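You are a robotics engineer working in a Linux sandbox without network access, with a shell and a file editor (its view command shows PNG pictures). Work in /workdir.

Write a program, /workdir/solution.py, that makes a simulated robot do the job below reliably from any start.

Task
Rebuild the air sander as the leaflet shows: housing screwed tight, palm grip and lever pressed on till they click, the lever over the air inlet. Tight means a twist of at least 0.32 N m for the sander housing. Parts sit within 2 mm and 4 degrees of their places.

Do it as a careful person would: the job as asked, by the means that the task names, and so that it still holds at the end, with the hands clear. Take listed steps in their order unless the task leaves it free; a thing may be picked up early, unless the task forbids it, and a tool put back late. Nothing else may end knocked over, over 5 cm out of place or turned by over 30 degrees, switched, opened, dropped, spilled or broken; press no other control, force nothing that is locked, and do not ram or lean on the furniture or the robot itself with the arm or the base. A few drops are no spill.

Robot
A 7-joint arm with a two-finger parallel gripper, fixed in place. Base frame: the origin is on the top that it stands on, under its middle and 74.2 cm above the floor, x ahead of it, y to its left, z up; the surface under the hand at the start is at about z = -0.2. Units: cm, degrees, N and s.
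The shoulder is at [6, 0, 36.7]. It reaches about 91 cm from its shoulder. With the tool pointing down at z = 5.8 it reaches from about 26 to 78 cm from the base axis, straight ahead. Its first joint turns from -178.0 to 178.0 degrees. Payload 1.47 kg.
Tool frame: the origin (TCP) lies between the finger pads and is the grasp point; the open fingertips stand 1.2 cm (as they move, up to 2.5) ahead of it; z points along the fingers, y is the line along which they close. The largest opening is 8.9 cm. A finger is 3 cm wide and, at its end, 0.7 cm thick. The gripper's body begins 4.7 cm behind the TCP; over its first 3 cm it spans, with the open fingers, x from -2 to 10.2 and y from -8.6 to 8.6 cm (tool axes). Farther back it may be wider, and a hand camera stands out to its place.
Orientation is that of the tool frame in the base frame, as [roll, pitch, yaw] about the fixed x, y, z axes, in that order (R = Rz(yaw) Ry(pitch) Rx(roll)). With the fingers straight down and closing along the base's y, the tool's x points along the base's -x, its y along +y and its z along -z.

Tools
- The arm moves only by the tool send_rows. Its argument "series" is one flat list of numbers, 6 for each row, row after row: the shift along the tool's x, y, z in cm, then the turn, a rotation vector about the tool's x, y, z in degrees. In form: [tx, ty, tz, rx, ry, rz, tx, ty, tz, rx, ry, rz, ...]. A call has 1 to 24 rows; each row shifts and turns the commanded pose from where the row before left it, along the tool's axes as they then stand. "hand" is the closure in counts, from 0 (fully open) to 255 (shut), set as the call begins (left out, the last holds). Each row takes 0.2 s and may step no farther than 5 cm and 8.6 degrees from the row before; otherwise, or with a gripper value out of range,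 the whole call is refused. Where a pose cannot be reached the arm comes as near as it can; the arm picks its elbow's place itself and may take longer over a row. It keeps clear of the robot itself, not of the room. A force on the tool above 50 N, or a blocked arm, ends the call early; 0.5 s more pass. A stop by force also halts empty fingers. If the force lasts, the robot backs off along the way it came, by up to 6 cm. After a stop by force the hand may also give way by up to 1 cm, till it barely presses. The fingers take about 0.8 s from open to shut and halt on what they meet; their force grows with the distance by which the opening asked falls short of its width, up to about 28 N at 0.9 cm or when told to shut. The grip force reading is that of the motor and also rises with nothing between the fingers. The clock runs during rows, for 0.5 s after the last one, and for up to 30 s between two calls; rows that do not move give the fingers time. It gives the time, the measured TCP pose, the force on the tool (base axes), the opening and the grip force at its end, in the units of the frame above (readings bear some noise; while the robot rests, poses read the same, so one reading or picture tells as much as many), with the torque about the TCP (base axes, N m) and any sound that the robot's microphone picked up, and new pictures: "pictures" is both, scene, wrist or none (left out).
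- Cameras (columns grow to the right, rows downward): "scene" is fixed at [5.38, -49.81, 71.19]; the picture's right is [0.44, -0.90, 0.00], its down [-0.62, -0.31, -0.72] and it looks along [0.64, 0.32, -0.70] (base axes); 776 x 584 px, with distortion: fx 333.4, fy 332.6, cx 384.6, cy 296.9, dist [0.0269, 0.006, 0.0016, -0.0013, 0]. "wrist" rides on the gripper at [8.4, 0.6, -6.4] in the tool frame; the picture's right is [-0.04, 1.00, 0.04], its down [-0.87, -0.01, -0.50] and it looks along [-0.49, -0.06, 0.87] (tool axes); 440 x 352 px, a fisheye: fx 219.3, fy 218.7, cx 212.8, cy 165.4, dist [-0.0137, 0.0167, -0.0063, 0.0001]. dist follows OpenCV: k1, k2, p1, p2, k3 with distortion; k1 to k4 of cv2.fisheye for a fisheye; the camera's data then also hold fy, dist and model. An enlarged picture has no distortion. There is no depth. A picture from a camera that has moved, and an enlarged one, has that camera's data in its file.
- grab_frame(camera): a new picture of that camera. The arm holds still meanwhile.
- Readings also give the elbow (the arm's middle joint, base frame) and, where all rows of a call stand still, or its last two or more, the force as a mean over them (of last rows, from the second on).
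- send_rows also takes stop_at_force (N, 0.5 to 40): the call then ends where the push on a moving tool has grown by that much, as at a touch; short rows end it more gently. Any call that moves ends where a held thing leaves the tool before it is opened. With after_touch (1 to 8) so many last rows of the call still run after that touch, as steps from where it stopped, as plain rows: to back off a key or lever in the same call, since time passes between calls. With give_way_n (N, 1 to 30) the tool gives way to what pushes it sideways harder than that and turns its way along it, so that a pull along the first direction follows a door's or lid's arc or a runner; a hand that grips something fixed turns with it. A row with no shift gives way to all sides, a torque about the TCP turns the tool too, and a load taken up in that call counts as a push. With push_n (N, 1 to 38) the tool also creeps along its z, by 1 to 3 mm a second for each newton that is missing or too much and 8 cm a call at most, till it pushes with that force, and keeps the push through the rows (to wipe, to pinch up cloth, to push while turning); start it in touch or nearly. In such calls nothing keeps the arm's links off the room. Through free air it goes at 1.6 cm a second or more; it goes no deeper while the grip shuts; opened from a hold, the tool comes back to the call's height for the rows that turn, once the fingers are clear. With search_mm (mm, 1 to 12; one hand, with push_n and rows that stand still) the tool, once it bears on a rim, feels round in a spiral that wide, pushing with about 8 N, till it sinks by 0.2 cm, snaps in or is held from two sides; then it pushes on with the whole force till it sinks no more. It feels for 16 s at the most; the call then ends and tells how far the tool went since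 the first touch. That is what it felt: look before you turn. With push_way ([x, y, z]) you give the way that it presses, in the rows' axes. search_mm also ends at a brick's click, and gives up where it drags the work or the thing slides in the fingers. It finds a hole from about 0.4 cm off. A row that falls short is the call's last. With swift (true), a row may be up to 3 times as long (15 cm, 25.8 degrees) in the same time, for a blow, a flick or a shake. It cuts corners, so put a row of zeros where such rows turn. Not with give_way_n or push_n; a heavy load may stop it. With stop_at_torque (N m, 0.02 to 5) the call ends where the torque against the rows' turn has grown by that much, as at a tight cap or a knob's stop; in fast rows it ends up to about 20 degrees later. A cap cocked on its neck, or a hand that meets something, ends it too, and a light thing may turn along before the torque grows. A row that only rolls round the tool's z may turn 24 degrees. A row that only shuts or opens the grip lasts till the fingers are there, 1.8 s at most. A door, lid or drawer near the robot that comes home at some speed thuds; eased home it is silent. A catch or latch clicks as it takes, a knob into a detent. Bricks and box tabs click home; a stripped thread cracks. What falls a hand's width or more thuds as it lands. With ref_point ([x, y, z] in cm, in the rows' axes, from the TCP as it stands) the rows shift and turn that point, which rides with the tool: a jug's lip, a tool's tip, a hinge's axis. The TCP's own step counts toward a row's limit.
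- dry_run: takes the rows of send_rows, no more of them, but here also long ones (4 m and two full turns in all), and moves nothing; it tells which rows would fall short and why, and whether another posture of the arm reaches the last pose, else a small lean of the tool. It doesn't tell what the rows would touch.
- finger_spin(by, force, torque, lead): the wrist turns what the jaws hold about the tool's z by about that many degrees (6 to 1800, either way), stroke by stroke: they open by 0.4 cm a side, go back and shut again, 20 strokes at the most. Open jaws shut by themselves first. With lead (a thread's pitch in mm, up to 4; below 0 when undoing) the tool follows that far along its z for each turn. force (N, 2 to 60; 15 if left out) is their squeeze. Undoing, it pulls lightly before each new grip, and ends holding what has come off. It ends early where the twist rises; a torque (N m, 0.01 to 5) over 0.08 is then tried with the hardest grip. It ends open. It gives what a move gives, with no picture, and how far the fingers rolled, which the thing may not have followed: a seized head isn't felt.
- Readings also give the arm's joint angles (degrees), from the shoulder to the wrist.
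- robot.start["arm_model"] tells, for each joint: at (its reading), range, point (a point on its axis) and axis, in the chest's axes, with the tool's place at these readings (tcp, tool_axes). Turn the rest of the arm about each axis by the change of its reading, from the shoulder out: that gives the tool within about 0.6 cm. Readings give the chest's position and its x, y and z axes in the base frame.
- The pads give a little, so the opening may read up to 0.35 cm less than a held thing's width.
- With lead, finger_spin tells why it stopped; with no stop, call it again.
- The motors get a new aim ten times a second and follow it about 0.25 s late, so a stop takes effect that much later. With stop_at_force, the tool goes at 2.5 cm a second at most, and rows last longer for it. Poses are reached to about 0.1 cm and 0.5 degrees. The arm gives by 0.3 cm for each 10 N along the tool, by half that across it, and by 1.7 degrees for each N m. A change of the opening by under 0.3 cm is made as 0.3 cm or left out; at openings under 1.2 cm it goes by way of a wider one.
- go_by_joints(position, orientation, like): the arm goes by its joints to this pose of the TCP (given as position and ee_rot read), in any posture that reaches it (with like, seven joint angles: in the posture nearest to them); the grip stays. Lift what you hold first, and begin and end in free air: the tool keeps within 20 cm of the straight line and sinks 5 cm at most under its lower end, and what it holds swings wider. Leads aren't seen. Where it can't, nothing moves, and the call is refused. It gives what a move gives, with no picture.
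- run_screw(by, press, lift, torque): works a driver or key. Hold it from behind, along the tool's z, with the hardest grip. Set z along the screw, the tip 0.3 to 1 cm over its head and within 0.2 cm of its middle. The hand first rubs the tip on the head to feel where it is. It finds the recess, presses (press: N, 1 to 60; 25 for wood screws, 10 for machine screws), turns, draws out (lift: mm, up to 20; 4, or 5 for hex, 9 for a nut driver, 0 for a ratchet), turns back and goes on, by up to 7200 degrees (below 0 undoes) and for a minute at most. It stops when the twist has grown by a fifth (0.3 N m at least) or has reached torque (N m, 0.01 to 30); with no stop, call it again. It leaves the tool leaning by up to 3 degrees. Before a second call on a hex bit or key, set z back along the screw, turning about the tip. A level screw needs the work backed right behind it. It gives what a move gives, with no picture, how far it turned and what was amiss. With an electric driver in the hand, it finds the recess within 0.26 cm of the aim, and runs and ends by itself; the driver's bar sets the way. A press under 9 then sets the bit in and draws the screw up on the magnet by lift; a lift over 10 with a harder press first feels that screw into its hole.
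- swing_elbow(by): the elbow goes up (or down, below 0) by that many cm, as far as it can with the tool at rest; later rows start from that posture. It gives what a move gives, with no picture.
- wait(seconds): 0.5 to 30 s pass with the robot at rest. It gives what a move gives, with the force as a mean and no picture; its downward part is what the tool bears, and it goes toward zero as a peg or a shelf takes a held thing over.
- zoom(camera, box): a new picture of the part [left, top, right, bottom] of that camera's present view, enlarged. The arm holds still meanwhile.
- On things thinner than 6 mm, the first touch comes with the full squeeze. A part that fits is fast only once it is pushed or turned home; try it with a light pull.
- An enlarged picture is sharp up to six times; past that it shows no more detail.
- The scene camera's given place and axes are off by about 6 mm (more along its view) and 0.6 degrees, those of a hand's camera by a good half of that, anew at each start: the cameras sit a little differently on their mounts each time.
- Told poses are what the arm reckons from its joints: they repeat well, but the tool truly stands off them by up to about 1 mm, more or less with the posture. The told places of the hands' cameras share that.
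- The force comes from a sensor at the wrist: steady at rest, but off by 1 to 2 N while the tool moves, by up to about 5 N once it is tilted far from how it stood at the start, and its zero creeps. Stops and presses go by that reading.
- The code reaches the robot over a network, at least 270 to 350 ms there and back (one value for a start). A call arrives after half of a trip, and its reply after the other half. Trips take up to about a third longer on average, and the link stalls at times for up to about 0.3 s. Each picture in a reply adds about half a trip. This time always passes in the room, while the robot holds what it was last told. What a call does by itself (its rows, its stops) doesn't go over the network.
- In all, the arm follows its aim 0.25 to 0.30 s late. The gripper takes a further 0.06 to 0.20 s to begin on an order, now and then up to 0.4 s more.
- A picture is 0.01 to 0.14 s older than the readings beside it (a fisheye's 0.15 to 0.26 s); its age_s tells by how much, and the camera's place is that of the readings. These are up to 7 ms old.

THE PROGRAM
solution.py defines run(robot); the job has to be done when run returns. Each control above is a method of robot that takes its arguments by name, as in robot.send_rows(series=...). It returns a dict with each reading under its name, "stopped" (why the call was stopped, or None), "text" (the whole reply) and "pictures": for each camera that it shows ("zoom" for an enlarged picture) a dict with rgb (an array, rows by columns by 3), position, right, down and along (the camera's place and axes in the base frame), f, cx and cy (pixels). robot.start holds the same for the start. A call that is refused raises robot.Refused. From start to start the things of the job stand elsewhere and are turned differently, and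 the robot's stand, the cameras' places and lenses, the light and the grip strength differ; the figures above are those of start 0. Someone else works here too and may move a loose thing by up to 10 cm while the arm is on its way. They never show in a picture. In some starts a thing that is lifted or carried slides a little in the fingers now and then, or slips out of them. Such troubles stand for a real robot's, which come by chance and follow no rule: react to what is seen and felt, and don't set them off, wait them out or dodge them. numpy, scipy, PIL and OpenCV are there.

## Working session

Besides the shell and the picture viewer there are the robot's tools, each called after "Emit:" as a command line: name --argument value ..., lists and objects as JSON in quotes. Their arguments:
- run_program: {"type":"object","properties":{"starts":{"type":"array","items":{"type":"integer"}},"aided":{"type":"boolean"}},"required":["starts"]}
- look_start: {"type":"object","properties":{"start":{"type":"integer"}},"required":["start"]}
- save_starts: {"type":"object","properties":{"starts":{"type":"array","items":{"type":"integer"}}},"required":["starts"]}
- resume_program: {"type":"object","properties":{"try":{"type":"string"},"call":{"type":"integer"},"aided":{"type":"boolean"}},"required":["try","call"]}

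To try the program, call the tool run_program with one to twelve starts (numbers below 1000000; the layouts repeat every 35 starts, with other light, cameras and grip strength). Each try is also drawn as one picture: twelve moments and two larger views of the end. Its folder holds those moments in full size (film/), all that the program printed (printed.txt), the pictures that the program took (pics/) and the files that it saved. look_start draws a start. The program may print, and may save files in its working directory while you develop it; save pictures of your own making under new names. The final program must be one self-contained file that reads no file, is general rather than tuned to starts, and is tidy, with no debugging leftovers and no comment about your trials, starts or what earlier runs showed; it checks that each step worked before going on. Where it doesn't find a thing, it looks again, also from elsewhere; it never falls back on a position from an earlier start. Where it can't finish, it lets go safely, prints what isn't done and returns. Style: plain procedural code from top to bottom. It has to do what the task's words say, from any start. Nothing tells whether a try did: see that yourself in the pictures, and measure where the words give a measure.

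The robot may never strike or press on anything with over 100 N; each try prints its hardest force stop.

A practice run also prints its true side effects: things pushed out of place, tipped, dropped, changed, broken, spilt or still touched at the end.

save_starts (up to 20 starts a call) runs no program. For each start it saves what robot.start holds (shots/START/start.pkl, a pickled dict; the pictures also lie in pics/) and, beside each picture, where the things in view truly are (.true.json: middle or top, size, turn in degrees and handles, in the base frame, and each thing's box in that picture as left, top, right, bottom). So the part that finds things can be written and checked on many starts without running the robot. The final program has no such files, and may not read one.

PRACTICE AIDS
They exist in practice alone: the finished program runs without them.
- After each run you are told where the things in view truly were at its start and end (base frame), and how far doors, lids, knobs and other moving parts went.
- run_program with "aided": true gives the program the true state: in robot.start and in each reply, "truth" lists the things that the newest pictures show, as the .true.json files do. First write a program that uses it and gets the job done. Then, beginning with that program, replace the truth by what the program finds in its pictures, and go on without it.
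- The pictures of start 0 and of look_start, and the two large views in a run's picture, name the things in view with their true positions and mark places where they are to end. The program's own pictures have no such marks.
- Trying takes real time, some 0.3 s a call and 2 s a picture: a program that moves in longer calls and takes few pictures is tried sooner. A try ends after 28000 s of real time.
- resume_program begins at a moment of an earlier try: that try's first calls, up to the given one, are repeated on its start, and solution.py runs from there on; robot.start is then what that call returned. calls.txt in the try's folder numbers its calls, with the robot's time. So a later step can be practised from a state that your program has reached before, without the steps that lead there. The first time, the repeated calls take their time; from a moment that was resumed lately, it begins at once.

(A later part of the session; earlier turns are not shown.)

View /workdir/runs/003_start2/pics/000_scene.png

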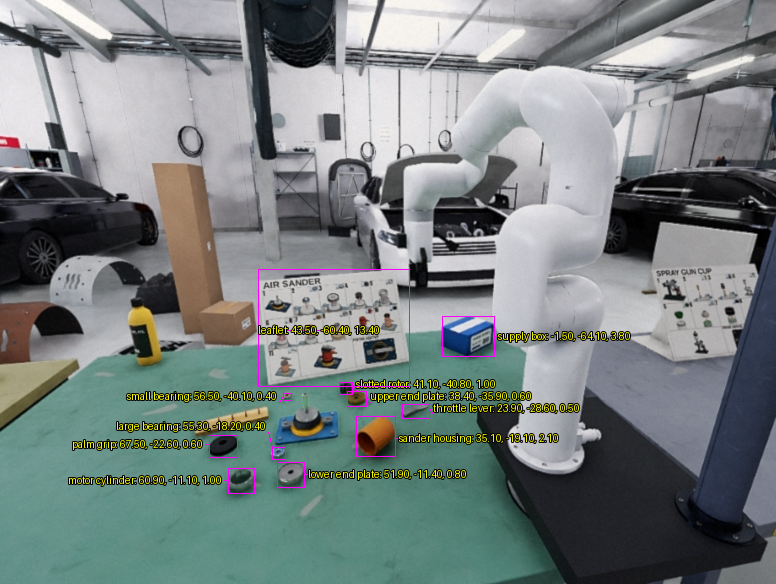

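```bash
cd /workdir; cat > solution.py <<'EOF'
import numpy as np, cv2
def run(robot):
    print([a for a in dir(robot) if not a.startswith('_')])
    print(robot.start.get('truth'))
    for i,b in enumerate([[250,260,420,390],[255,280,340,340],[330,275,415,335],[255,325,340,385],[330,320,415,380],[260,385,350,450],[340,400,400,460]]):
        r=robot.zoom(camera='scene',box=b)
        print(r['text'], r.keys())
        p=r['pictures']['zoom']
        print({k:(v if k!='rgb' else v.shape) for k,v in p.items()})
        print(r.get('truth'))
EOF
```

```text
(no output)
```

Emit:
run_program --starts '[2]' --aided true

```text
start 2: the program ran to its end; ended at 3 s after 7 calls; force stops 0; side effects: none; picture: runs/004_start2/film.png
truly, at the start (base frame, cm): large bearing middle [55.3, -18.2, 0.4], turned -5.0 degrees; lower end plate middle [51.9, -11.4, 0.8], turned 161.0 degrees; slotted rotor middle [41.1, -40.8, 1.0], turned 81.0 degrees; motor cylinder middle [60.9, -11.1, 1.0], turned 90.0 degrees; upper end plate middle [38.4, -35.9, 0.6], turned 111.0 degrees; small bearing middle [56.5, -40.1, 0.4], turned 34.0 degrees; sander housing middle [35.1, -19.1, 2.1], turned -47.0 degrees; palm grip middle [67.5, -22.6, 0.6], turned 60.0 degrees; throttle lever middle [23.9, -28.6, 0.5], turned -153.0 degrees; leaflet middle [43.5, -60.4, 13.4], turned -169.0 degrees; supply box middle [-1.5, -64.1, 3.8], turned -145.0 degrees
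truly, at the end (base frame, cm): large bearing middle [55.3, -18.2, 0.4], turned -5.0 degrees; lower end plate middle [51.9, -11.4, 0.8], turned 161.0 degrees; slotted rotor middle [41.1, -40.8, 1.0], turned 81.0 degrees; motor cylinder middle [60.9, -11.1, 1.0], turned 90.0 degrees; upper end plate middle [38.4, -35.9, 0.6], turned 111.0 degrees; small bearing middle [56.5, -40.1, 0.4], turned 34.0 degrees; sander housing middle [35.1, -19.1, 2.1], turned -47.0 degrees; palm grip middle [67.5, -22.6, 0.6], turned 60.0 degrees; throttle lever middle [23.9, -28.6, 0.5], turned -153.0 degrees; leaflet middle [43.5, -60.4, 13.4], turned -169.0 degrees; supply box middle [-1.5, -64.1, 3.8], turned -145.0 degrees
e': [35.1, -19.1, 2.1], 'size': [9.1, 5.7, 8.0], 'yaw': -47.0, 'tilt': 90, 'foot_top_z': [-2.3, 6.6]}, {'name': 'palm grip', 'centre': [67.5, -22.6, 0.6], 'size': [5.7, 5.7, 1.3], 'yaw': 60.0, 'tilt': 0, 'foot_top_z': [0.0, 1.3]}, {'name': 'throttle lever', 'centre': [23.9, -28.6, 0.5], 'size': [7.5, 1.6, 1.0], 'yaw': -153.0, 'tilt': 0, 'foot_top_z': [0.0, 1.0]}, {'name': 'leaflet', 'centre': [43.5, -60.4, 13.4], 'size': [42.6, 19.5, 26.9], 'yaw': -169.0, 'tilt': 0, 'foot_top_z': [0.0, 26.9]}, {'name': 'supply box', 'centre': [-1.5, -64.1, 3.8], 'size': [15.2, 11.3, 7.6], 'yaw': -145.0, 'tilt': 0, 'foot_top_z': [0.0, 7.6]}]
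9.73 times; it has an f, cx and cy of its own dict_keys(['stopped', 'text', '9.73 times; it has an f, cx and cy of its own', 'truth', 'pictures'])
{'position': array([39.91, 49.45, 55.7 ]), 'right': array([-0.9869,  0.1614,  0.    ]), 'down': array([ 0.0487,  0.2979, -0.9534]), 'along': array([-0.1538, -0.9409, -0.3019]), 'f': 3578.7, 'cx': 739.2, 'cy': -1015.5, 'age_s': 0.049, 'rgb': (584, 776, 3)}
[{'name': 'large bearing', 'centre': [55.3, -18.2, 0.4], 'size': [2.6, 2.6, 0.9], 'yaw': -5.0, 'tilt': 0, 'foot_top_z': [0.0, 0.9]}, {'name': 'lower end plate', 'centre': [51.9, -11.4, 0.8], 'size': [4.9, 4.9, 1.6], 'yaw': 161.0, 'tilt': 0, 'foot_top_z': [0.0, 1.6]}, {'name': 'slotted rotor', 'centre': [41.1, -40.8, 1.0], 'size': [3.2, 3.2, 1.9], 'yaw': 81.0, 'tilt': 0, 'foot_top_z': [0.0, 1.9]}, {'name': 'motor cylinder', 'centre': [60.9, -11.1, 1.0], 'size': [4.4, 4.4, 2.0], 'yaw': 90.0, 'tilt': 0, 'foot_top_z': [0.0, 2.0]}, {'name': 'upper end plate', 'centre': [38.4, -35.9, 0.6], 'size': [4.9, 4.9, 1.3], 'yaw': 111.0, 'tilt': 0, 'foot_top_z': [0.0, 1.3]}, {'name': 'small bearing', 'centre': [56.5, -40.1, 0.4], 'size': [2.2, 2.2, 0.9], 'yaw': 34.0, 'tilt': 0, 'foot_top_z': [0.0, 0.9]}, {'name': 'sander housing', 'centre': [35.1, -19.1, 2.1], 'size': [9.1, 5.7, 8.0], 'yaw': -47.0, 'tilt': 90, 'foot_top_z': [-2.3, 6.6]}, {'name': 'palm grip', 'centre': [67.5, -22.6, 0.6], 'size': [5.7, 5.7, 1.3], 'yaw': 60.0, 'tilt': 0, 'foot_top_z': [0.0, 1.3]}, {'name': 'throttle lever', 'centre': [23.9, -28.6, 0.5], 'size': [7.5, 1.6, 1.0], 'yaw': -153.0, 'tilt': 0, 'foot_top_z': [0.0, 1.0]}, {'name': 'leaflet', 'centre': [43.5, -60.4, 13.4], 'size': [42.6, 19.5, 26.9], 'yaw': -169.0, 'tilt': 0, 'foot_top_z': [0.0, 26.9]}, {'name': 'supply box', 'centre': [-1.5, -64.1, 3.8], 'size': [15.2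, 11.3, 7.6], 'yaw': -145.0, 'tilt': 0, 'foot_top_z': [0.0, 7.6]}]
```

```bash
cd /workdir; ls -R runs/004_start2; head -c 600 runs/004_start2/printed.txt; cat runs/004_start2/calls.txt
```

```text
runs/004_start2:
calls.txt
film
film.png
pics
printed.txt
solution.py

runs/004_start2/film:
00_0s.png
01_0s.png
02_0s.png
03_0s.png
04_0s.png
05_0s.png
06_3s.png
07_3s.png
08_3s.png
09_3s.png
10_3s.png
11_3s.png

runs/004_start2/pics:
000_scene.json
000_scene.png
000_wrist.json
000_wrist.png
001_zoom.json
001_zoom.png
002_zoom.json
002_zoom.png
003_zoom.json
003_zoom.png
004_zoom.json
004_zoom.png
005_zoom.json
005_zoom.png
006_zoom.json
006_zoom.png
007_zoom.json
007_zoom.png
['Refused', 'start']
[{'name': 'large bearing', 'centre': [55.3, -18.2, 0.4], 'size': [2.6, 2.6, 0.9], 'yaw': -5.0, 'tilt': 0, 'foot_top_z': [0.0, 0.9]}, {'name': 'lower end plate', 'centre': [51.9, -11.4, 0.8], 'size': [4.9, 4.9, 1.6], 'yaw': 161.0, 'tilt': 0, 'foot_top_z': [0.0, 1.6]}, {'name': 'slotted rotor', 'centre': [41.1, -40.8, 1.0], 'size': [3.2, 3.2, 1.9], 'yaw': 81.0, 'tilt': 0, 'foot_top_z': [0.0, 1.9]}, {'name': 'motor cylinder', 'centre': [60.9, -11.1, 1.0], 'size': [4.4, 4.4, 2.0], 'yaw': 90.0, 'tilt': 0, 'foot_top_z': [0.0, 2.0]}, {'name': 'upper end plate', 'centre': [38.4, -1 0.2 s zoom
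2 0.6 s zoom
3 1.1 s zoom
4 1.5 s zoom
5 2.0 s zoom
6 2.4 s zoom
7 2.9 s zoom
```

View /workdir/runs/004_start2/pics/001_zoom.png

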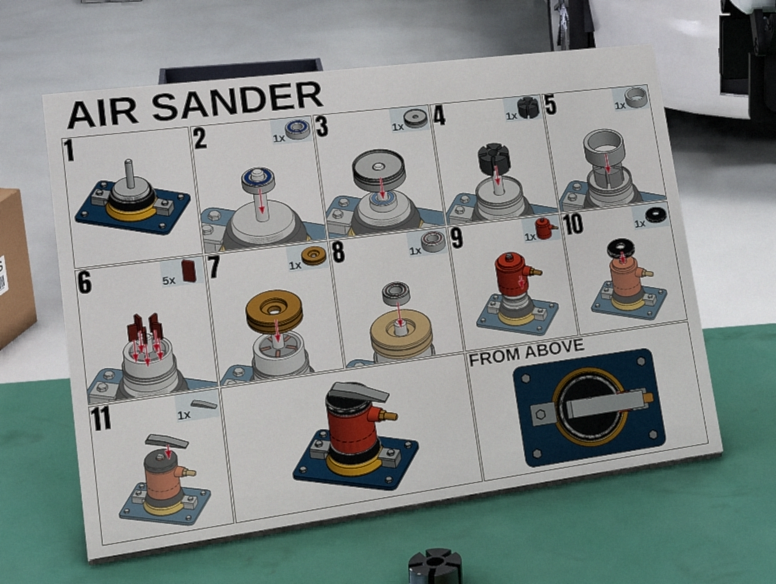

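```bash
cd /workdir; cat > sheet.py <<'EOF'
import sys, cv2, numpy as np
def sheet(out, files, cols, w=None, label=True):
    ims=[]
    for f in files:
        im=cv2.imread(f) if isinstance(f,str) else f
        if w: im=cv2.resize(im,(w,int(im.shape[0]*w/im.shape[1])),interpolation=cv2.INTER_AREA if w<im.shape[1] else cv2.INTER_CUBIC)
        im=im.copy()
        if label and isinstance(f,str): cv2.putText(im,f.split('/')[-1][:-4],(3,14),0,0.5,(0,0,255),1)
        ims.append(im)
    H=max(i.shape[0] for i in ims); W=max(i.shape[1] for i in ims)
    rows=(len(ims)+cols-1)//cols
    S=np.zeros((rows*H,cols*W,3),np.uint8)
    for k,i in enumerate(ims): S[k//cols*H:k//cols*H+i.shape[0],k%cols*W:k%cols*W+i.shape[1]]=i
    cv2.imwrite(out,S)
if __name__=='__main__':
    sheet(sys.argv[1],sys.argv[4:],int(sys.argv[2]),int(sys.argv[3]))
EOF
python3 sheet.py v/a.png 2 776 runs/004_start2/pics/00[2-7]_zoom.png
```

```text
(no output)
```

View /workdir/v/a.png

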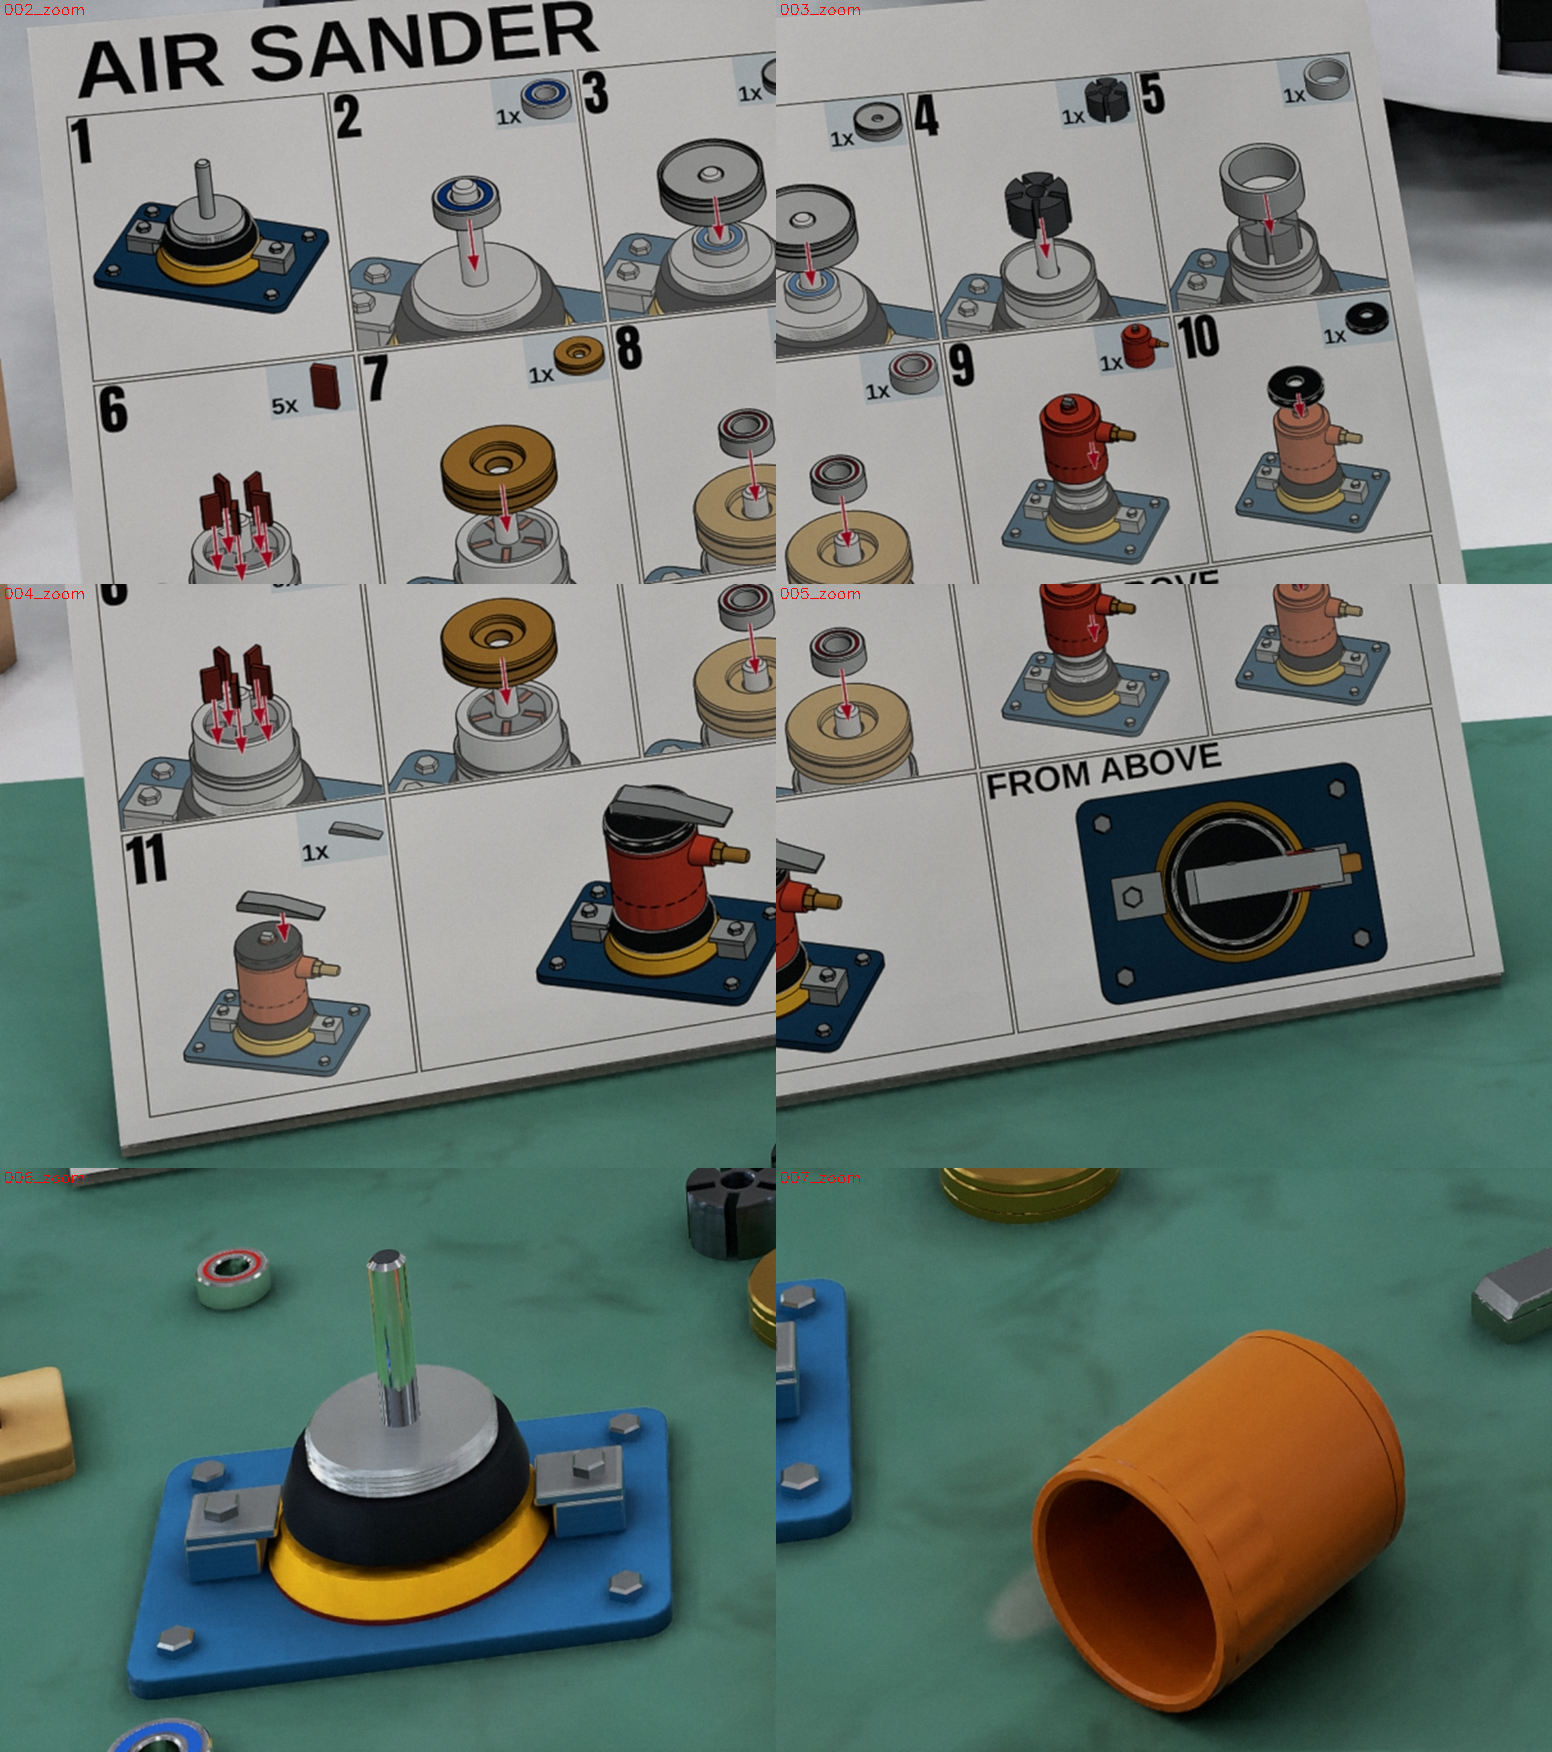

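```bash
cd /workdir; mkdir -p dev; cat > dev/base0.py <<'EOF'
import numpy as np, cv2, pickle, time
from scipy.spatial.transform import Rotation as Rot
S={}
def note(r):
    if 'position' in r:
        S['r']=r; S['p']=np.array(r['position'],float); S['R']=Rot.from_euler('xyz',r['ee_rot'],degrees=True).as_matrix(); S['q']=np.array(r['joint angles'])
    return r
def init(robot):
    S['robot']=robot; note(robot.start); S['cp']=S['p'].copy(); S['cR']=S['R'].copy()
    w=robot.start.get('pictures',{}).get('wrist') or robot.grab_frame(camera='wrist')['pictures']['wrist']
    S['fish']=w
    S['cam_p']=S['R'].T@(w['position']-S['p']); S['cam_R']=S['R'].T@np.array([w['right'],w['down'],w['along']]).T
    S['log']=[]
def down(yaw,tilt=0):
    # yaw: heading of tool x
    R=np.array([[1,0,0],[0,-1,0],[0,0,-1.]])
    return Rot.from_euler('z',yaw,degrees=True).as_matrix()@R@Rot.from_euler('y',tilt,degrees=True).as_matrix()
def rows(p0,R0,p1,R1,step=4,turn=8):
    rv=Rot.from_matrix(R0.T@R1).as_rotvec(degrees=True)
    n=int(max(1,np.ceil(np.linalg.norm(p1-p0)/step),np.ceil(np.linalg.norm(rv)/turn)))
    out=[]
    for i in range(n):
        R=R0@Rot.from_rotvec(rv*i/n,degrees=True).as_matrix()
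        out.append(np.r_[R.T@(p1-p0)/n,rv/n])
    return out
def move(p,R=None,step=4,fromcmd=True,verbose=True,**kw):
    p=np.array(p,float); R=S['cR'] if R is None else R
    rs=rows(S['cp'],S['cR'],p,R,step) if fromcmd else rows(S['p'],S['R'],p,R,step)
    for i in range(0,len(rs),24):
        r=note(S['robot'].send_rows(series=[float(x) for x in np.ravel(rs[i:i+24])],**kw))
        if r['stopped']: break
    S['cp']=p; S['cR']=R
    if r['stopped']: S['cp']=S['p'].copy(); S['cR']=S['R'].copy()
    if verbose: print('t',r['time_s'],'to',p.round(2),'err',(S['p']-p).round(2),Rot.from_matrix(S['R']@R.T).as_rotvec(degrees=True).round(2),'q',r['joint angles'],'F',r['ft_force'],'w',r['width'],r['stopped'] or '')
    return r
def fishpx(P):
    c=S['cam_R'].T@(S['R'].T@(np.array(P)-S['p'])-S['cam_p']); w=S['fish']
    rr=np.hypot(c[0],c[1]); th=np.arctan2(rr,c[2]); k=w['dist']; td=th*(1+k[0]*th**2+k[1]*th**4+k[2]*th**6+k[3]*th**8)
    return np.array([w['cx']+w['f']*td*c[0]/rr,w['cy']+w['fy']*td*c[1]/rr]),np.linalg.norm(c)
def zoom(P,rad,tag=''):
    uv,d=fishpx(P); h=max(352/12,S['fish']['f']*rad/d); wd=h*440/352
    u=np.clip(uv[0],wd,440-wd); v=np.clip(uv[1],h,352-h)
    box=[float(u-wd),float(v-h),float(u+wd),float(v+h)]
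    r=S['robot'].zoom(camera='wrist',box=box); z=dict(r['pictures']['zoom']); z.update(tag=tag,box=box,p=S['p'],R=S['R'],q=S['q'],aim=np.array(P),width=S['r']['width'])
    S['log'].append(z); return z
def frame(tag=''):
    r=S['robot'].grab_frame(camera='wrist'); z=dict(r['pictures']['wrist']); z.update(tag=tag,p=S['p'],R=S['R'],q=S['q'],truth=r.get('truth'),width=S['r']['width'])
    S['log'].append(z); return z
def save(): pickle.dump(S['log'],open('log.pkl','wb'))
EOF
cat dev/base0.py > solution.py; cat >> solution.py <<'EOF'
def run(robot):
    init(robot)
    T={t['name']:t for t in robot.start['truth']}
    R=down(180+35)
    r=move([40,30,30],R); print(r['text']); print(r.keys())
    f=frame('top')
    for t in f['truth']: T[t['name']]=t
    for n,rad in [('large bearing',1.8),('lower end plate',3),('slotted rotor',2.2),('motor cylinder',2.9),('rotor vane',2),('upper end plate',3),('small bearing',1.6),('sander housing',6.5),('palm grip',3.5),('throttle lever',4.5)]:
        c=np.array(T[n]['centre'])
        off=R@S['cam_p']
        h=9 if n!='sander housing' else 14
        p=np.r_[c[:2]-off[:2]*0.65,h]
        move(np.r_[S['cp'][:2],14],R,verbose=False)
        move(np.r_[p[:2],14],R,verbose=False)
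        move(p,R); z=zoom(c,rad,n)
        move(np.r_[c[:2]+R[:2,0]*1.0,h-4.5],R); z=zoom(c,rad,n)
    print({k:v for k,v in z.items() if k!='rgb'})
    print({k:v for k,v in frame('x').items() if k not in('rgb','truth')})
    save()
EOF
```

```text
(no output)
```

Emit:
run_program --starts '[11]' --aided true

```text
start 11: the program ran to its end; ended at 76 s after 63 calls; force stops 0; side effects: none; picture: runs/005_start11/film.png
truly, at the start (base frame, cm): large bearing middle [34.5, 38.0, -0.2], turned -74.0 degrees; lower end plate middle [28.2, 44.7, 0.1], turned 28.0 degrees; slotted rotor middle [34.7, 26.2, 0.3], turned 104.0 degrees; motor cylinder middle [35.1, 18.7, 0.3], turned 87.0 degrees; rotor vane middle [21.8, 22.1, 0.6], turned 142.0 degrees; rotor vane middle [23.6, 24.3, 0.6], turned -39.0 degrees; rotor vane middle [25.3, 26.4, 0.6], turned 142.0 degrees; rotor vane middle [27.1, 28.6, 0.6], turned -39.0 degrees; rotor vane middle [28.8, 30.8, 0.6], turned -39.0 degrees; upper end plate middle [55.8, 15.4, 0.0], turned 40.0 degrees; small bearing middle [59.1, 40.2, -0.2], turned -8.0 degrees; sander housing middle [45.8, 56.9, 1.4], turned 60.0 degrees; palm grip middle [44.9, 22.6, 0.0], turned 60.0 degrees; throttle lever middle [56.1, 44.2, -0.1], turned 58.0 degrees; vane holder middle [25.3, 26.4, -0.1], turned 51.0 degrees; leaflet middle [17.7, 58.9, 12.6], turned 43.0 degrees
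truly, at the end (base frame, cm): large bearing middle [34.5, 38.0, -0.2], turned -74.0 degrees; lower end plate middle [28.2, 44.7, 0.1], turned 28.0 degrees; slotted rotor middle [34.7, 26.2, 0.3], turned 104.0 degrees; motor cylinder middle [35.1, 18.7, 0.3], turned 87.0 degrees; rotor vane middle [21.8, 22.1, 0.6], turned 142.0 degrees; rotor vane middle [23.6, 24.3, 0.6], turned -39.0 degrees; rotor vane middle [25.3, 26.4, 0.6], turned 142.0 degrees; rotor vane middle [27.1, 28.6, 0.6], turned -39.0 degrees; rotor vane middle [28.8, 30.8, 0.6], turned -39.0 degrees; upper end plate middle [55.8, 15.4, 0.0], turned 40.0 degrees; small bearing middle [59.1, 40.2, -0.2], turned -8.0 degrees; sander housing middle [45.8, 56.9, 1.4], turned 60.0 degrees; palm grip middle [44.9, 22.6, 0.0], turned 60.0 degrees; throttle lever middle [56.1, 44.2, -0.1], turned 58.0 degrees; vane holder middle [25.3, 26.4, -0.1], turned 51.0 degrees; leaflet middle [17.7, 58.9, 12.6], turned 43.0 degrees
 114.5, -47.2, 35.4, -166.3] F [0.0, 0.1, -0.4] w 8.88 
t 49.2 to [63.85 43.08  9.  ] err [-0.04 -0.01  0.13] [-0.06  0.08 -0.1 ] q [26.9, 80.4, 36.0, 31.7, -37.2, 74.0, -169.2] F [-0.2, -0.4, 0.1] w 8.88 
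t 51.0 to [58.28 39.63  4.5 ] err [-0.05  0.02  0.16] [ 0.03 -0.22 -0.2 ] q [12.5, 67.0, 38.1, 72.5, -44.1, 54.9, -156.3] F [0.5, -0.4, -0.2] w 8.88 
t 56.3 to [50.55 59.78 14.  ] err [ 1.07 -3.47  0.13] [ 0.28 -0.05  0.1 ] q [44.5, 80.6, 37.1, 21.5, -36.7, 81.9, -157.7] F [0.0, -0.1, -0.4] w 8.88 
t 58.4 to [44.98 56.33  9.5 ] err [ 1.09 -3.52  0.1 ] [ 0.11 -0.16  0.1 ] q [26.9, 63.6, 41.6, 71.5, -43.2, 60.3, -141.7] F [-0.2, -0.6, -0.6] w 8.88 
t 65.2 to [49.65 25.48  9.  ] err [ 1.2  -3.42  0.08] [ 0.11 -0.16  0.1 ] q [-17.9, 40.3, 44.6, 118.7, -45.4, 39.4, -158.1] F [-0.1, 0.0, -0.4] w 8.88 
t 66.9 to [44.08 22.03  4.5 ] err [ 1.22 -3.36  0.01] [ 0.17 -0.25  0.1 ] q [-18.6, 38.4, 38.5, 130.6, -54.4, 28.3, -151.0] F [0.0, -0.2, -0.5] w 8.88 
t 72.6 to [60.85 47.08  9.  ] err [ 1.1  -3.41  0.19] [ 0.11 -0.16  0.1 ] q [22.4, 74.7, 38.9, 45.9, -40.4, 69.0, -163.8] F [0.6, -0.6, 0.2] w 8.88 
t 75.0 to [55.28 43.63  4.5 ] err [ 1.22 -3.29  0.14] [ 0.2  -0.11  0.1 ] q [12.6, 65.4, 38.1, 76.1, -44.3, 53.4, -154.3] F [-0.2, -0.4, -0.5] w 8.88 
{'position': array([49.19, 35.89, 11.05]), 'right': array([-0.4981,  0.8671,  0.0037]), 'down': array([0.7526, 0.4302, 0.4985]), 'along': array([ 0.4307,  0.2511, -0.8668]), 'f': 479.9, 'cx': 63.1, 'cy': 86.4, 'age_s': 0.186, 'tag': 'throttle lever', 'box': [191.8656712546425, 158.6278473423818, 360.3270393577337, 293.39694182485476], 'p': array([56.5 , 40.34,  4.64]), 'R': array([[-0.81814473, -0.57500936,  0.0018523 ],
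       [-0.57500175,  0.81814497,  0.00343508],
       [-0.00349065,  0.00174532, -0.99999238]]), 'q': array([  12.6,   65.4,   38.1,   76.1,  -44.3,   53.4, -154.3]), 'aim': array([56.1, 44.2, -0.1]), 'width': 8.88}
{'position': array([49.19, 35.88, 11.04]), 'right': array([-0.4982,  0.8671,  0.0036]), 'down': array([0.7526, 0.4304, 0.4983]), 'along': array([ 0.4306,  0.251 , -0.8669]), 'f': 232.6, 'cx': 219.6, 'cy': 177.3, 'fy': 232.0, 'dist': array([-0.0282,  0.0187, -0.0072,  0.0009]), 'model': 'fisheye', 'age_s': 0.167, 'tag': 'x', 'p': array([56.5 , 40.34,  4.64]), 'R': array([[-0.81814473, -0.57500936,  0.0018523 ],
       [-0.57500175,  0.81814497,  0.00343508],
       [-0.00349065,  0.00174532, -0.99999238]]), 'q': array([  12.6,   65.4,   38.1,   76.1,  -44.3,   53.4, -154.3]), 'width': 8.88}
```

```bash
cd /workdir; head -c 3600 runs/005_start11/printed.txt; python3 sheet.py v/a.png 4 440 runs/005_start11/pics/*_zoom.png
```

```text
t 1.7 to [40. 30. 30.] err [ 0.   -0.02  0.03] [-0. -0. -0.] q [34.9, -1.4, 6.5, 123.1, 0.2, 58.3, -173.8] F [0.4, -0.2, -0.4] w 8.88 
time_s: 1.7
position: [40.0, 29.98, 30.03]
ee_rot: [-180.0, 0.0, -145.0]
ft_force: [0.4, -0.2, -0.4]
torque: [0.03, 0.05, -0.01]
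width: 8.88
finger_force: 0.2
joint angles: [34.9, -1.4, 6.5, 123.1, 0.2, 58.3, -173.8]
elbow: [9.32, 2.99, 66.09]
joints allow a turn about the tool's z of: [340.0, 0.0]
chest position: [-0.01, 0.02, 36.7]
chest axes: [[1.0, 0.0, 0.0], [0.0, 1.0, 0.0], [0.0, 0.0, 1.0]]
dict_keys(['stopped', 'text', 'time_s', 'position', 'ee_rot', 'ft_force', 'torque', 'width', 'finger_force', 'joint angles', 'elbow', "joints allow a turn about the tool's z of", 'chest position', 'chest axes', 'truth', 'pictures'])
t 6.6 to [39.25 40.88  9.  ] err [-0.06  0.01 -0.02] [-0.06  0.08 -0.1 ] q [44.1, 33.0, 6.8, 114.9, -6.9, 32.6, -159.2] F [-0.3, 0.0, -0.2] w 8.88 
t 8.2 to [33.68 37.43  4.5 ] err [ 0.06 -0.05  0.01] [ 0.06 -0.08 -0.2 ] q [46.4, 32.3, 6.0, 127.9, -9.6, 20.1, -154.4] F [0.2, 0.5, -0.3] w 8.88 
t 12.9 to [32.95 47.58  9.  ] err [-0.03 -0.01 -0.03] [-0.06  0.08 -0.2 ] q [52.7, 35.9, 8.1, 109.8, -8.3, 35.0, -148.8] F [-0.4, -0.6, -0.1] w 8.88 
t 14.6 to [27.38 44.13  4.5 ] err [0.06 0.04 0.07] [ 0.06 -0.08 -0.1 ] q [55.9, 35.1, 7.4, 122.2, -11.0, 23.2, -142.8] F [-0.3, -0.2, 0.2] w 8.88 
t 19.6 to [39.45 29.08  9.  ] err [-0.01  0.03  0.  ] [-0.06  0.08 -0.1 ] q [34.3, 22.2, 6.1, 134.1, -5.8, 24.1, -169.7] F [0.2, -0.1, -0.3] w 8.88 
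t 21.3 to [33.88 25.63  4.5 ] err [ 0.04 -0.02  0.06] [ 0.06 -0.08 -0.1 ] q [30.4, 23.9, 8.6, 145.7, -18.5, 11.2, -158.5] F [-0.3, -0.1, -0.1] w 8.88 
t 25.8 to [39.85 21.58  9.  ] err [-0.01  0.06  0.02] [-0.06  0.08 -0.1 ] q [4.3, 19.1, 25.1, 142.2, -22.0, 21.9, -166.2] F [0.3, 0.0, -0.4] w 8.88 
t 27.4 to [34.28 18.13  4.5 ] err [-0.02 -0.13  0.05] [ 0.   0.  -0.2] q [11.7, 21.0, 13.2, 152.7, -35.2, 8.2, -155.9] F [0.2, -0.3, -0.1] w 8.88 
t 32.9 to [33.55 33.68  9.  ] err [-0.01 -0.07  0.02] [-0.06  0.08 -0.1 ] q [2.3, 30.8, 44.8, 133.2, -43.5, 31.6, -133.1] F [0.2, -0.1, 0.1] w 8.88 
t 34.6 to [27.98 30.23  4.5 ] err [-0.04 -0.01  0.02] [ 0.   0.  -0.1] q [9.4, 30.6, 35.3, 142.5, -56.7, 20.7, -119.1] F [-0.3, 0.0, -0.3] w 8.88 
t 40.3 to [60.55 18.28  9.  ] err [-0.02  0.02  0.05] [ 0.   0.  -0.1] q [-15.6, 48.8, 39.7, 100.0, -41.3, 46.8, -170.8] F [0.4, 0.4, 0.2] w 8.88 
t 42.0 to [54.98 14.83  4.5 ] err [-0.04 -0.02  0.04] [-0.02 -0.14 -0.1 ] q [-19.8, 45.8, 36.3, 114.5, -47.2, 35.4, -166.3] F [0.0, 0.1, -0.4] w 8.88 
t 49.2 to [63.85 43.08  9.  ] err [-0.04 -0.01  0.13] [-0.06  0.08 -0.1 ] q [26.9, 80.4, 36.0, 31.7, -37.2, 74.0, -169.2] F [-0.2, -0.4, 0.1] w 8.88 
t 51.0 to [58.28 39.63  4.5 ] err [-0.05  0.02  0.16] [ 0.03 -0.22 -0.2 ] q [12.5, 67.0, 38.1, 72.5, -44.1, 54.9, -156.3] F [0.5, -0.4, -0.2] w 8.88 
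t 56.3 to [50.55 59.78 14.  ] err [ 1.07 -3.47  0.13] [ 0.28 -0.05  0.1 ] q [44.5, 80.6, 37.1, 21.5, -36.7, 81.9, -157.7] F [0.0, -0.1, -0.4] w 8.88 
t 58.4 to [44.98 56.33  9.5 ] err [ 1.09 -3.52  0.1 ] [ 0.11 -0.16  0.1 ] q [26.9, 63.6, 41.6, 71.5, -43.2, 60.3, -141.7] F [-0.2, -0.6, -0.6] w 8.88 
t 65.2 to [49.65 25.48  9.  ] err [ 1.2  -3.42  0.08] [ 0.11 -0.16  0.1 ] q [-17.9, 40.3, 44.6, 118.7, -45.4, 39.4, -158.1] F [-0.1, 0.0, -0.4] w 8.88 
t 66.9 to [44.08 22.03  4.5 ] err [ 1.22 -3.36  0.01] [ 0.17 -0.25  0.1 ] q [-18.6, 38.4, 38.5, 130.6, -54.4, 28.3, -151.0] F [0.0, -0.2, -0.5] w 8.88 
t 72.6 to [60.85 47.08  9.  ] err [ 1.1  -3.41  0.19] [ 0.11 -0.16  0.1 ] q [22.4, 74.7, 38.9, 45.9, -40.4, 69.0, -163.8] F [0.6, -0.6, 0.2] w 8.
```

View /workdir/v/a.png

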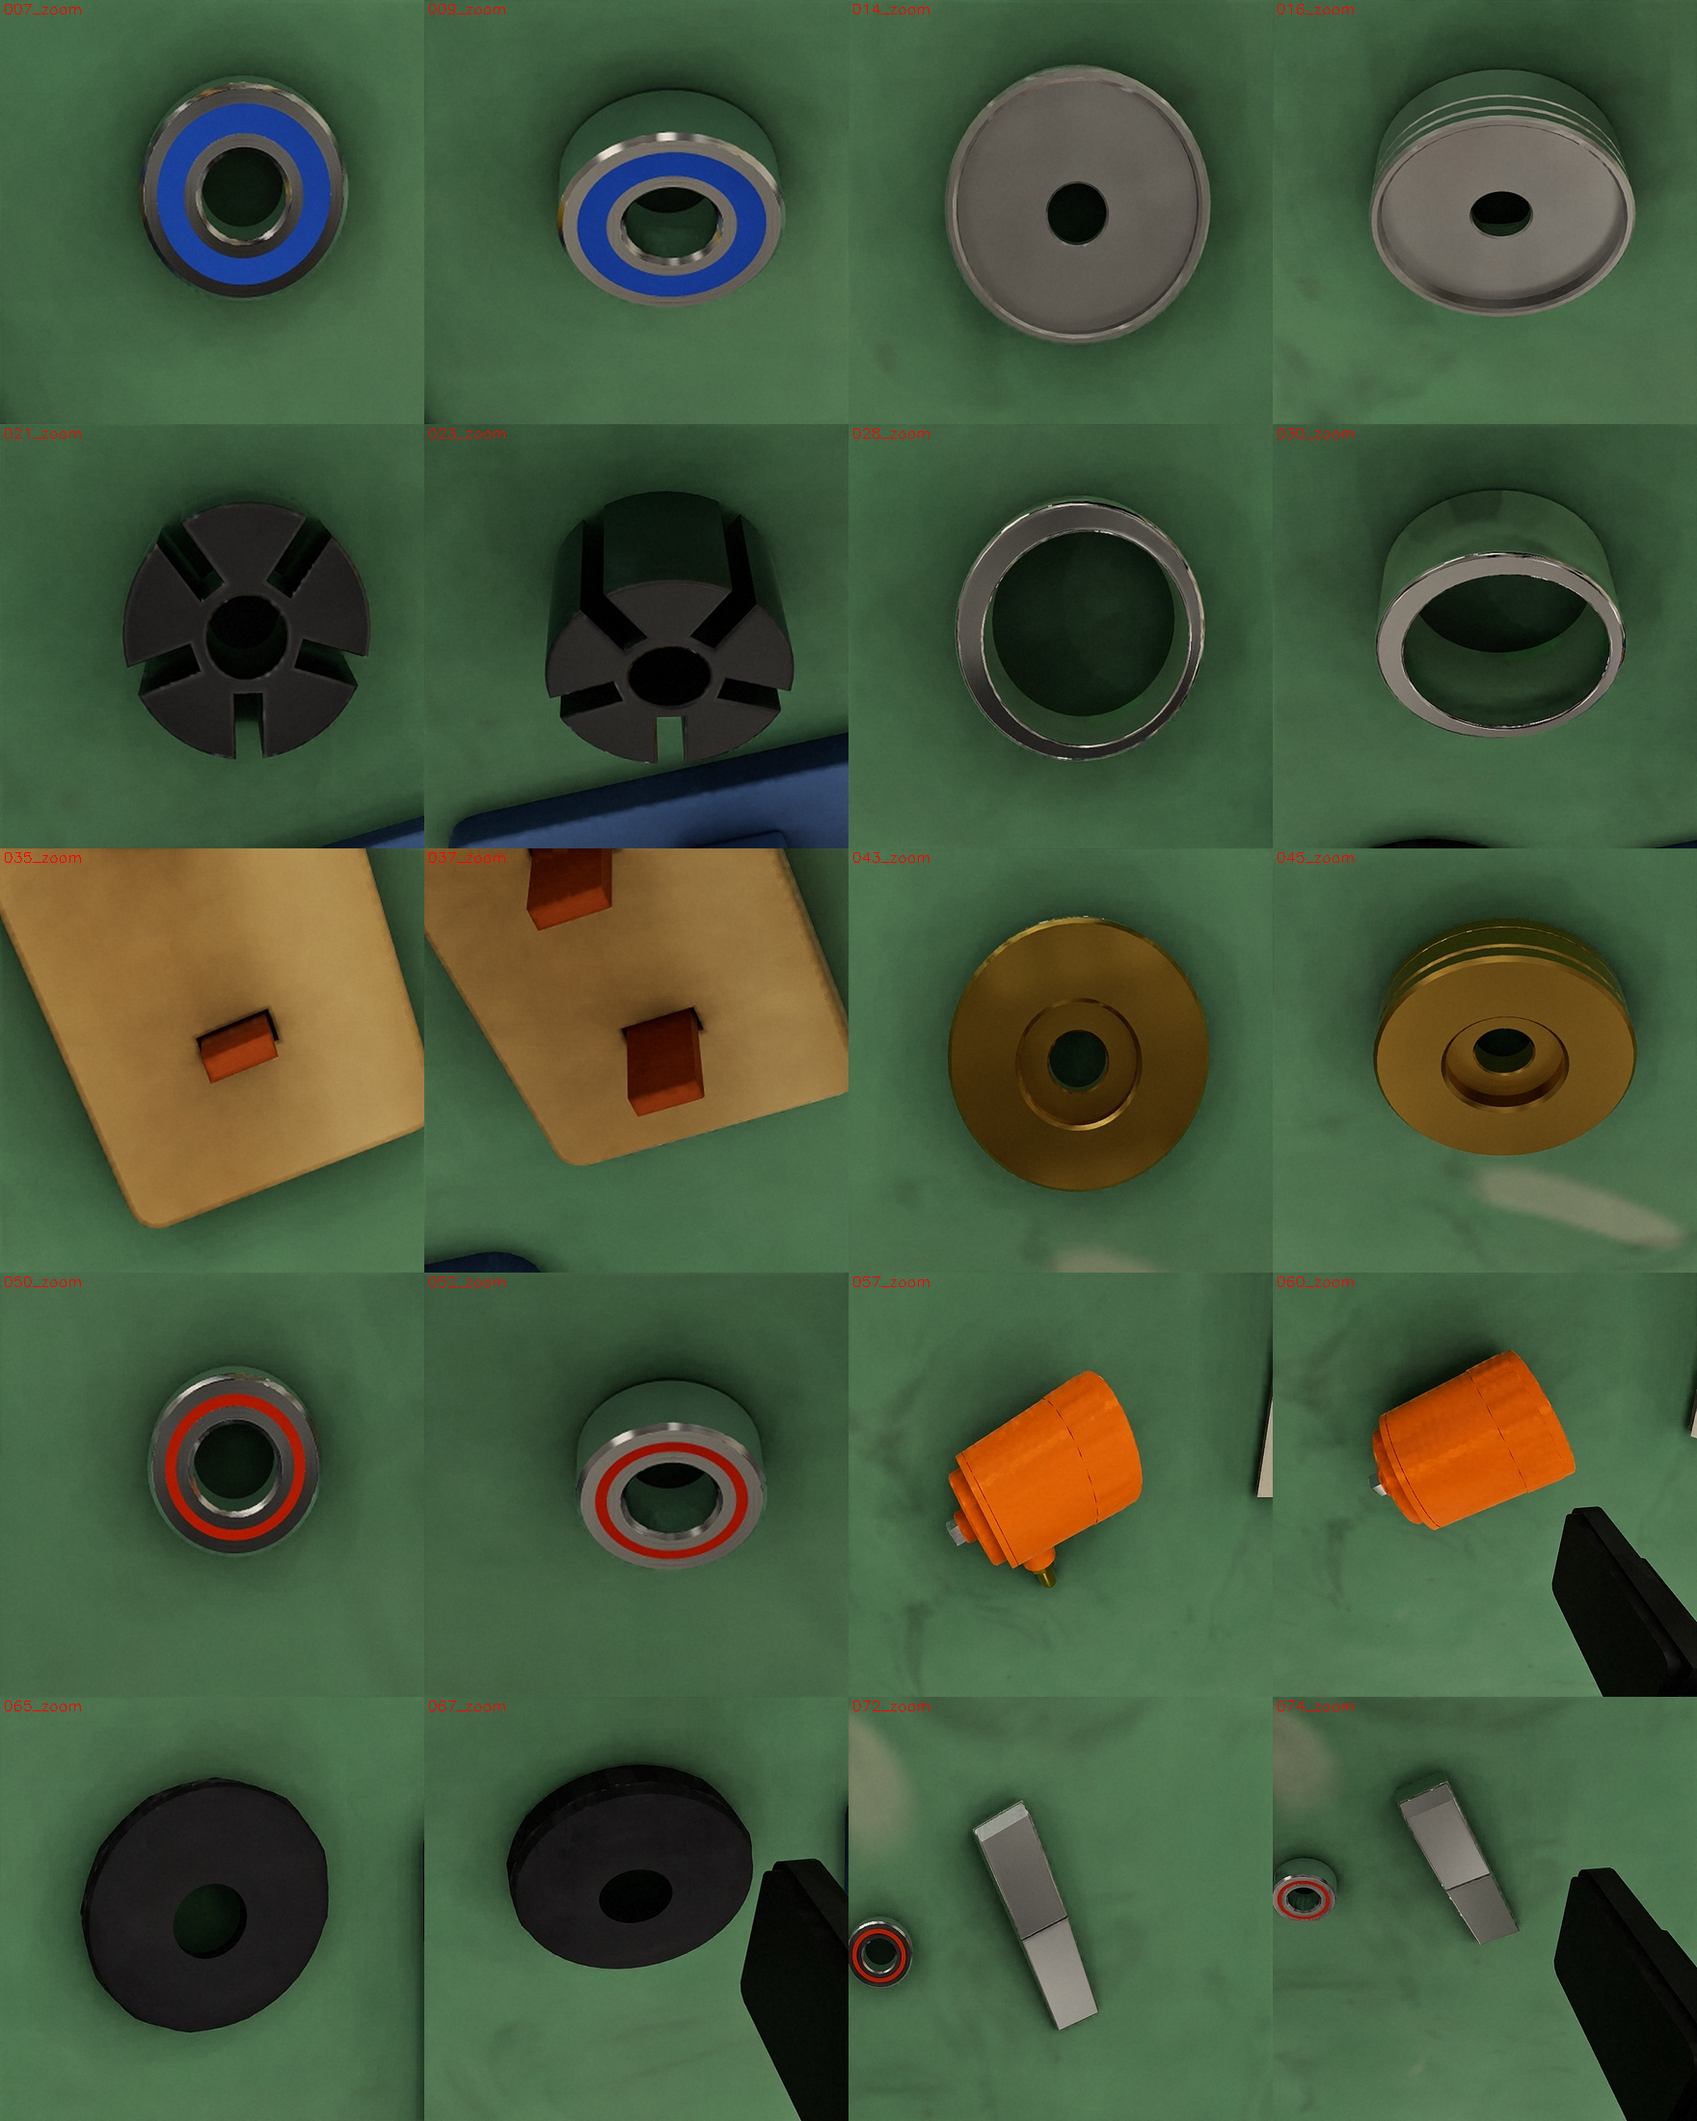

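```bash
cd /workdir; cat > dev/layouts.py <<'EOF'
import pickle, numpy as np, cv2, json, sys
sys.path.insert(0,'.'); from sheet import sheet
def proj(p,P):
    c=(P-p['position'])@np.array([p['right'],p['down'],p['along']]).T
    k=p['dist']
    if p['model']=='fisheye':
        rr=np.hypot(c[...,0],c[...,1])+1e-9; th=np.arctan2(rr,c[...,2]); td=th*(1+k[0]*th**2+k[1]*th**4+k[2]*th**6+k[3]*th**8)
        u=p['cx']+p['f']*td*c[...,0]/rr; v=p['cy']+p['fy']*td*c[...,1]/rr; ok=th<1.0
    else:
        x=c[...,0]/c[...,2]; y=c[...,1]/c[...,2]; r2=x*x+y*y; d=1+k[0]*r2+k[1]*r2*r2
        u=p['cx']+p['f']*(x*d+2*k[2]*x*y+k[3]*(r2+2*x*x)); v=p['cy']+p['fy']*(y*d+k[2]*(r2+2*y*y)+2*k[3]*x*y); ok=(c[...,2]>0)&(r2<4)
    return np.where(ok,u,-9).astype('f'),np.where(ok,v,-9).astype('f')
ims=[]
res=0.5
xs=np.arange(115,-35,-res); ys=np.arange(95,-90,-res)
X,Y=np.meshgrid(xs,ys,indexing='ij')
for s in range(35):
    d=pickle.load(open(f'shots/{s}/start.pkl','rb'))
    P=np.dstack([X,Y,0*X])
    out=None
    for c in ('scene','wrist'):
        p=d['pictures'][c]; u,v=proj(p,P); im=cv2.remap(p['rgb'][:,:,::-1].copy(),u,v,cv2.INTER_LINEAR)
        if out is None: out=im
        else:
            m=(u>0)&(u<439)&(v>0)&(v<205); out[m]=im[m]
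    for c in ('scene','wrist'):
        for t in json.load(open(f'shots/{s}/pics/000_{c}.true.json'))['things']:
            x,y,_=t['centre']; 
            b=cv2.boxPoints((((95-y)/res,(115-x)/res),(t['size'][1]/res,t['size'][0]/res),-t['yaw']))
            cv2.polylines(out,[b.astype(np.int32)],True,(255,0,255),1)
    for r in (20,72): cv2.circle(out,(int(95/res),int(109/res)),int(r/res),(0,255,255),1)
    cv2.putText(out,str(s),(5,25),0,0.9,(0,0,255),2)
    ims.append(out)
sheet('v/a.png',ims,5)
EOF
python3 dev/layouts.py
```

```text
(no output)
```

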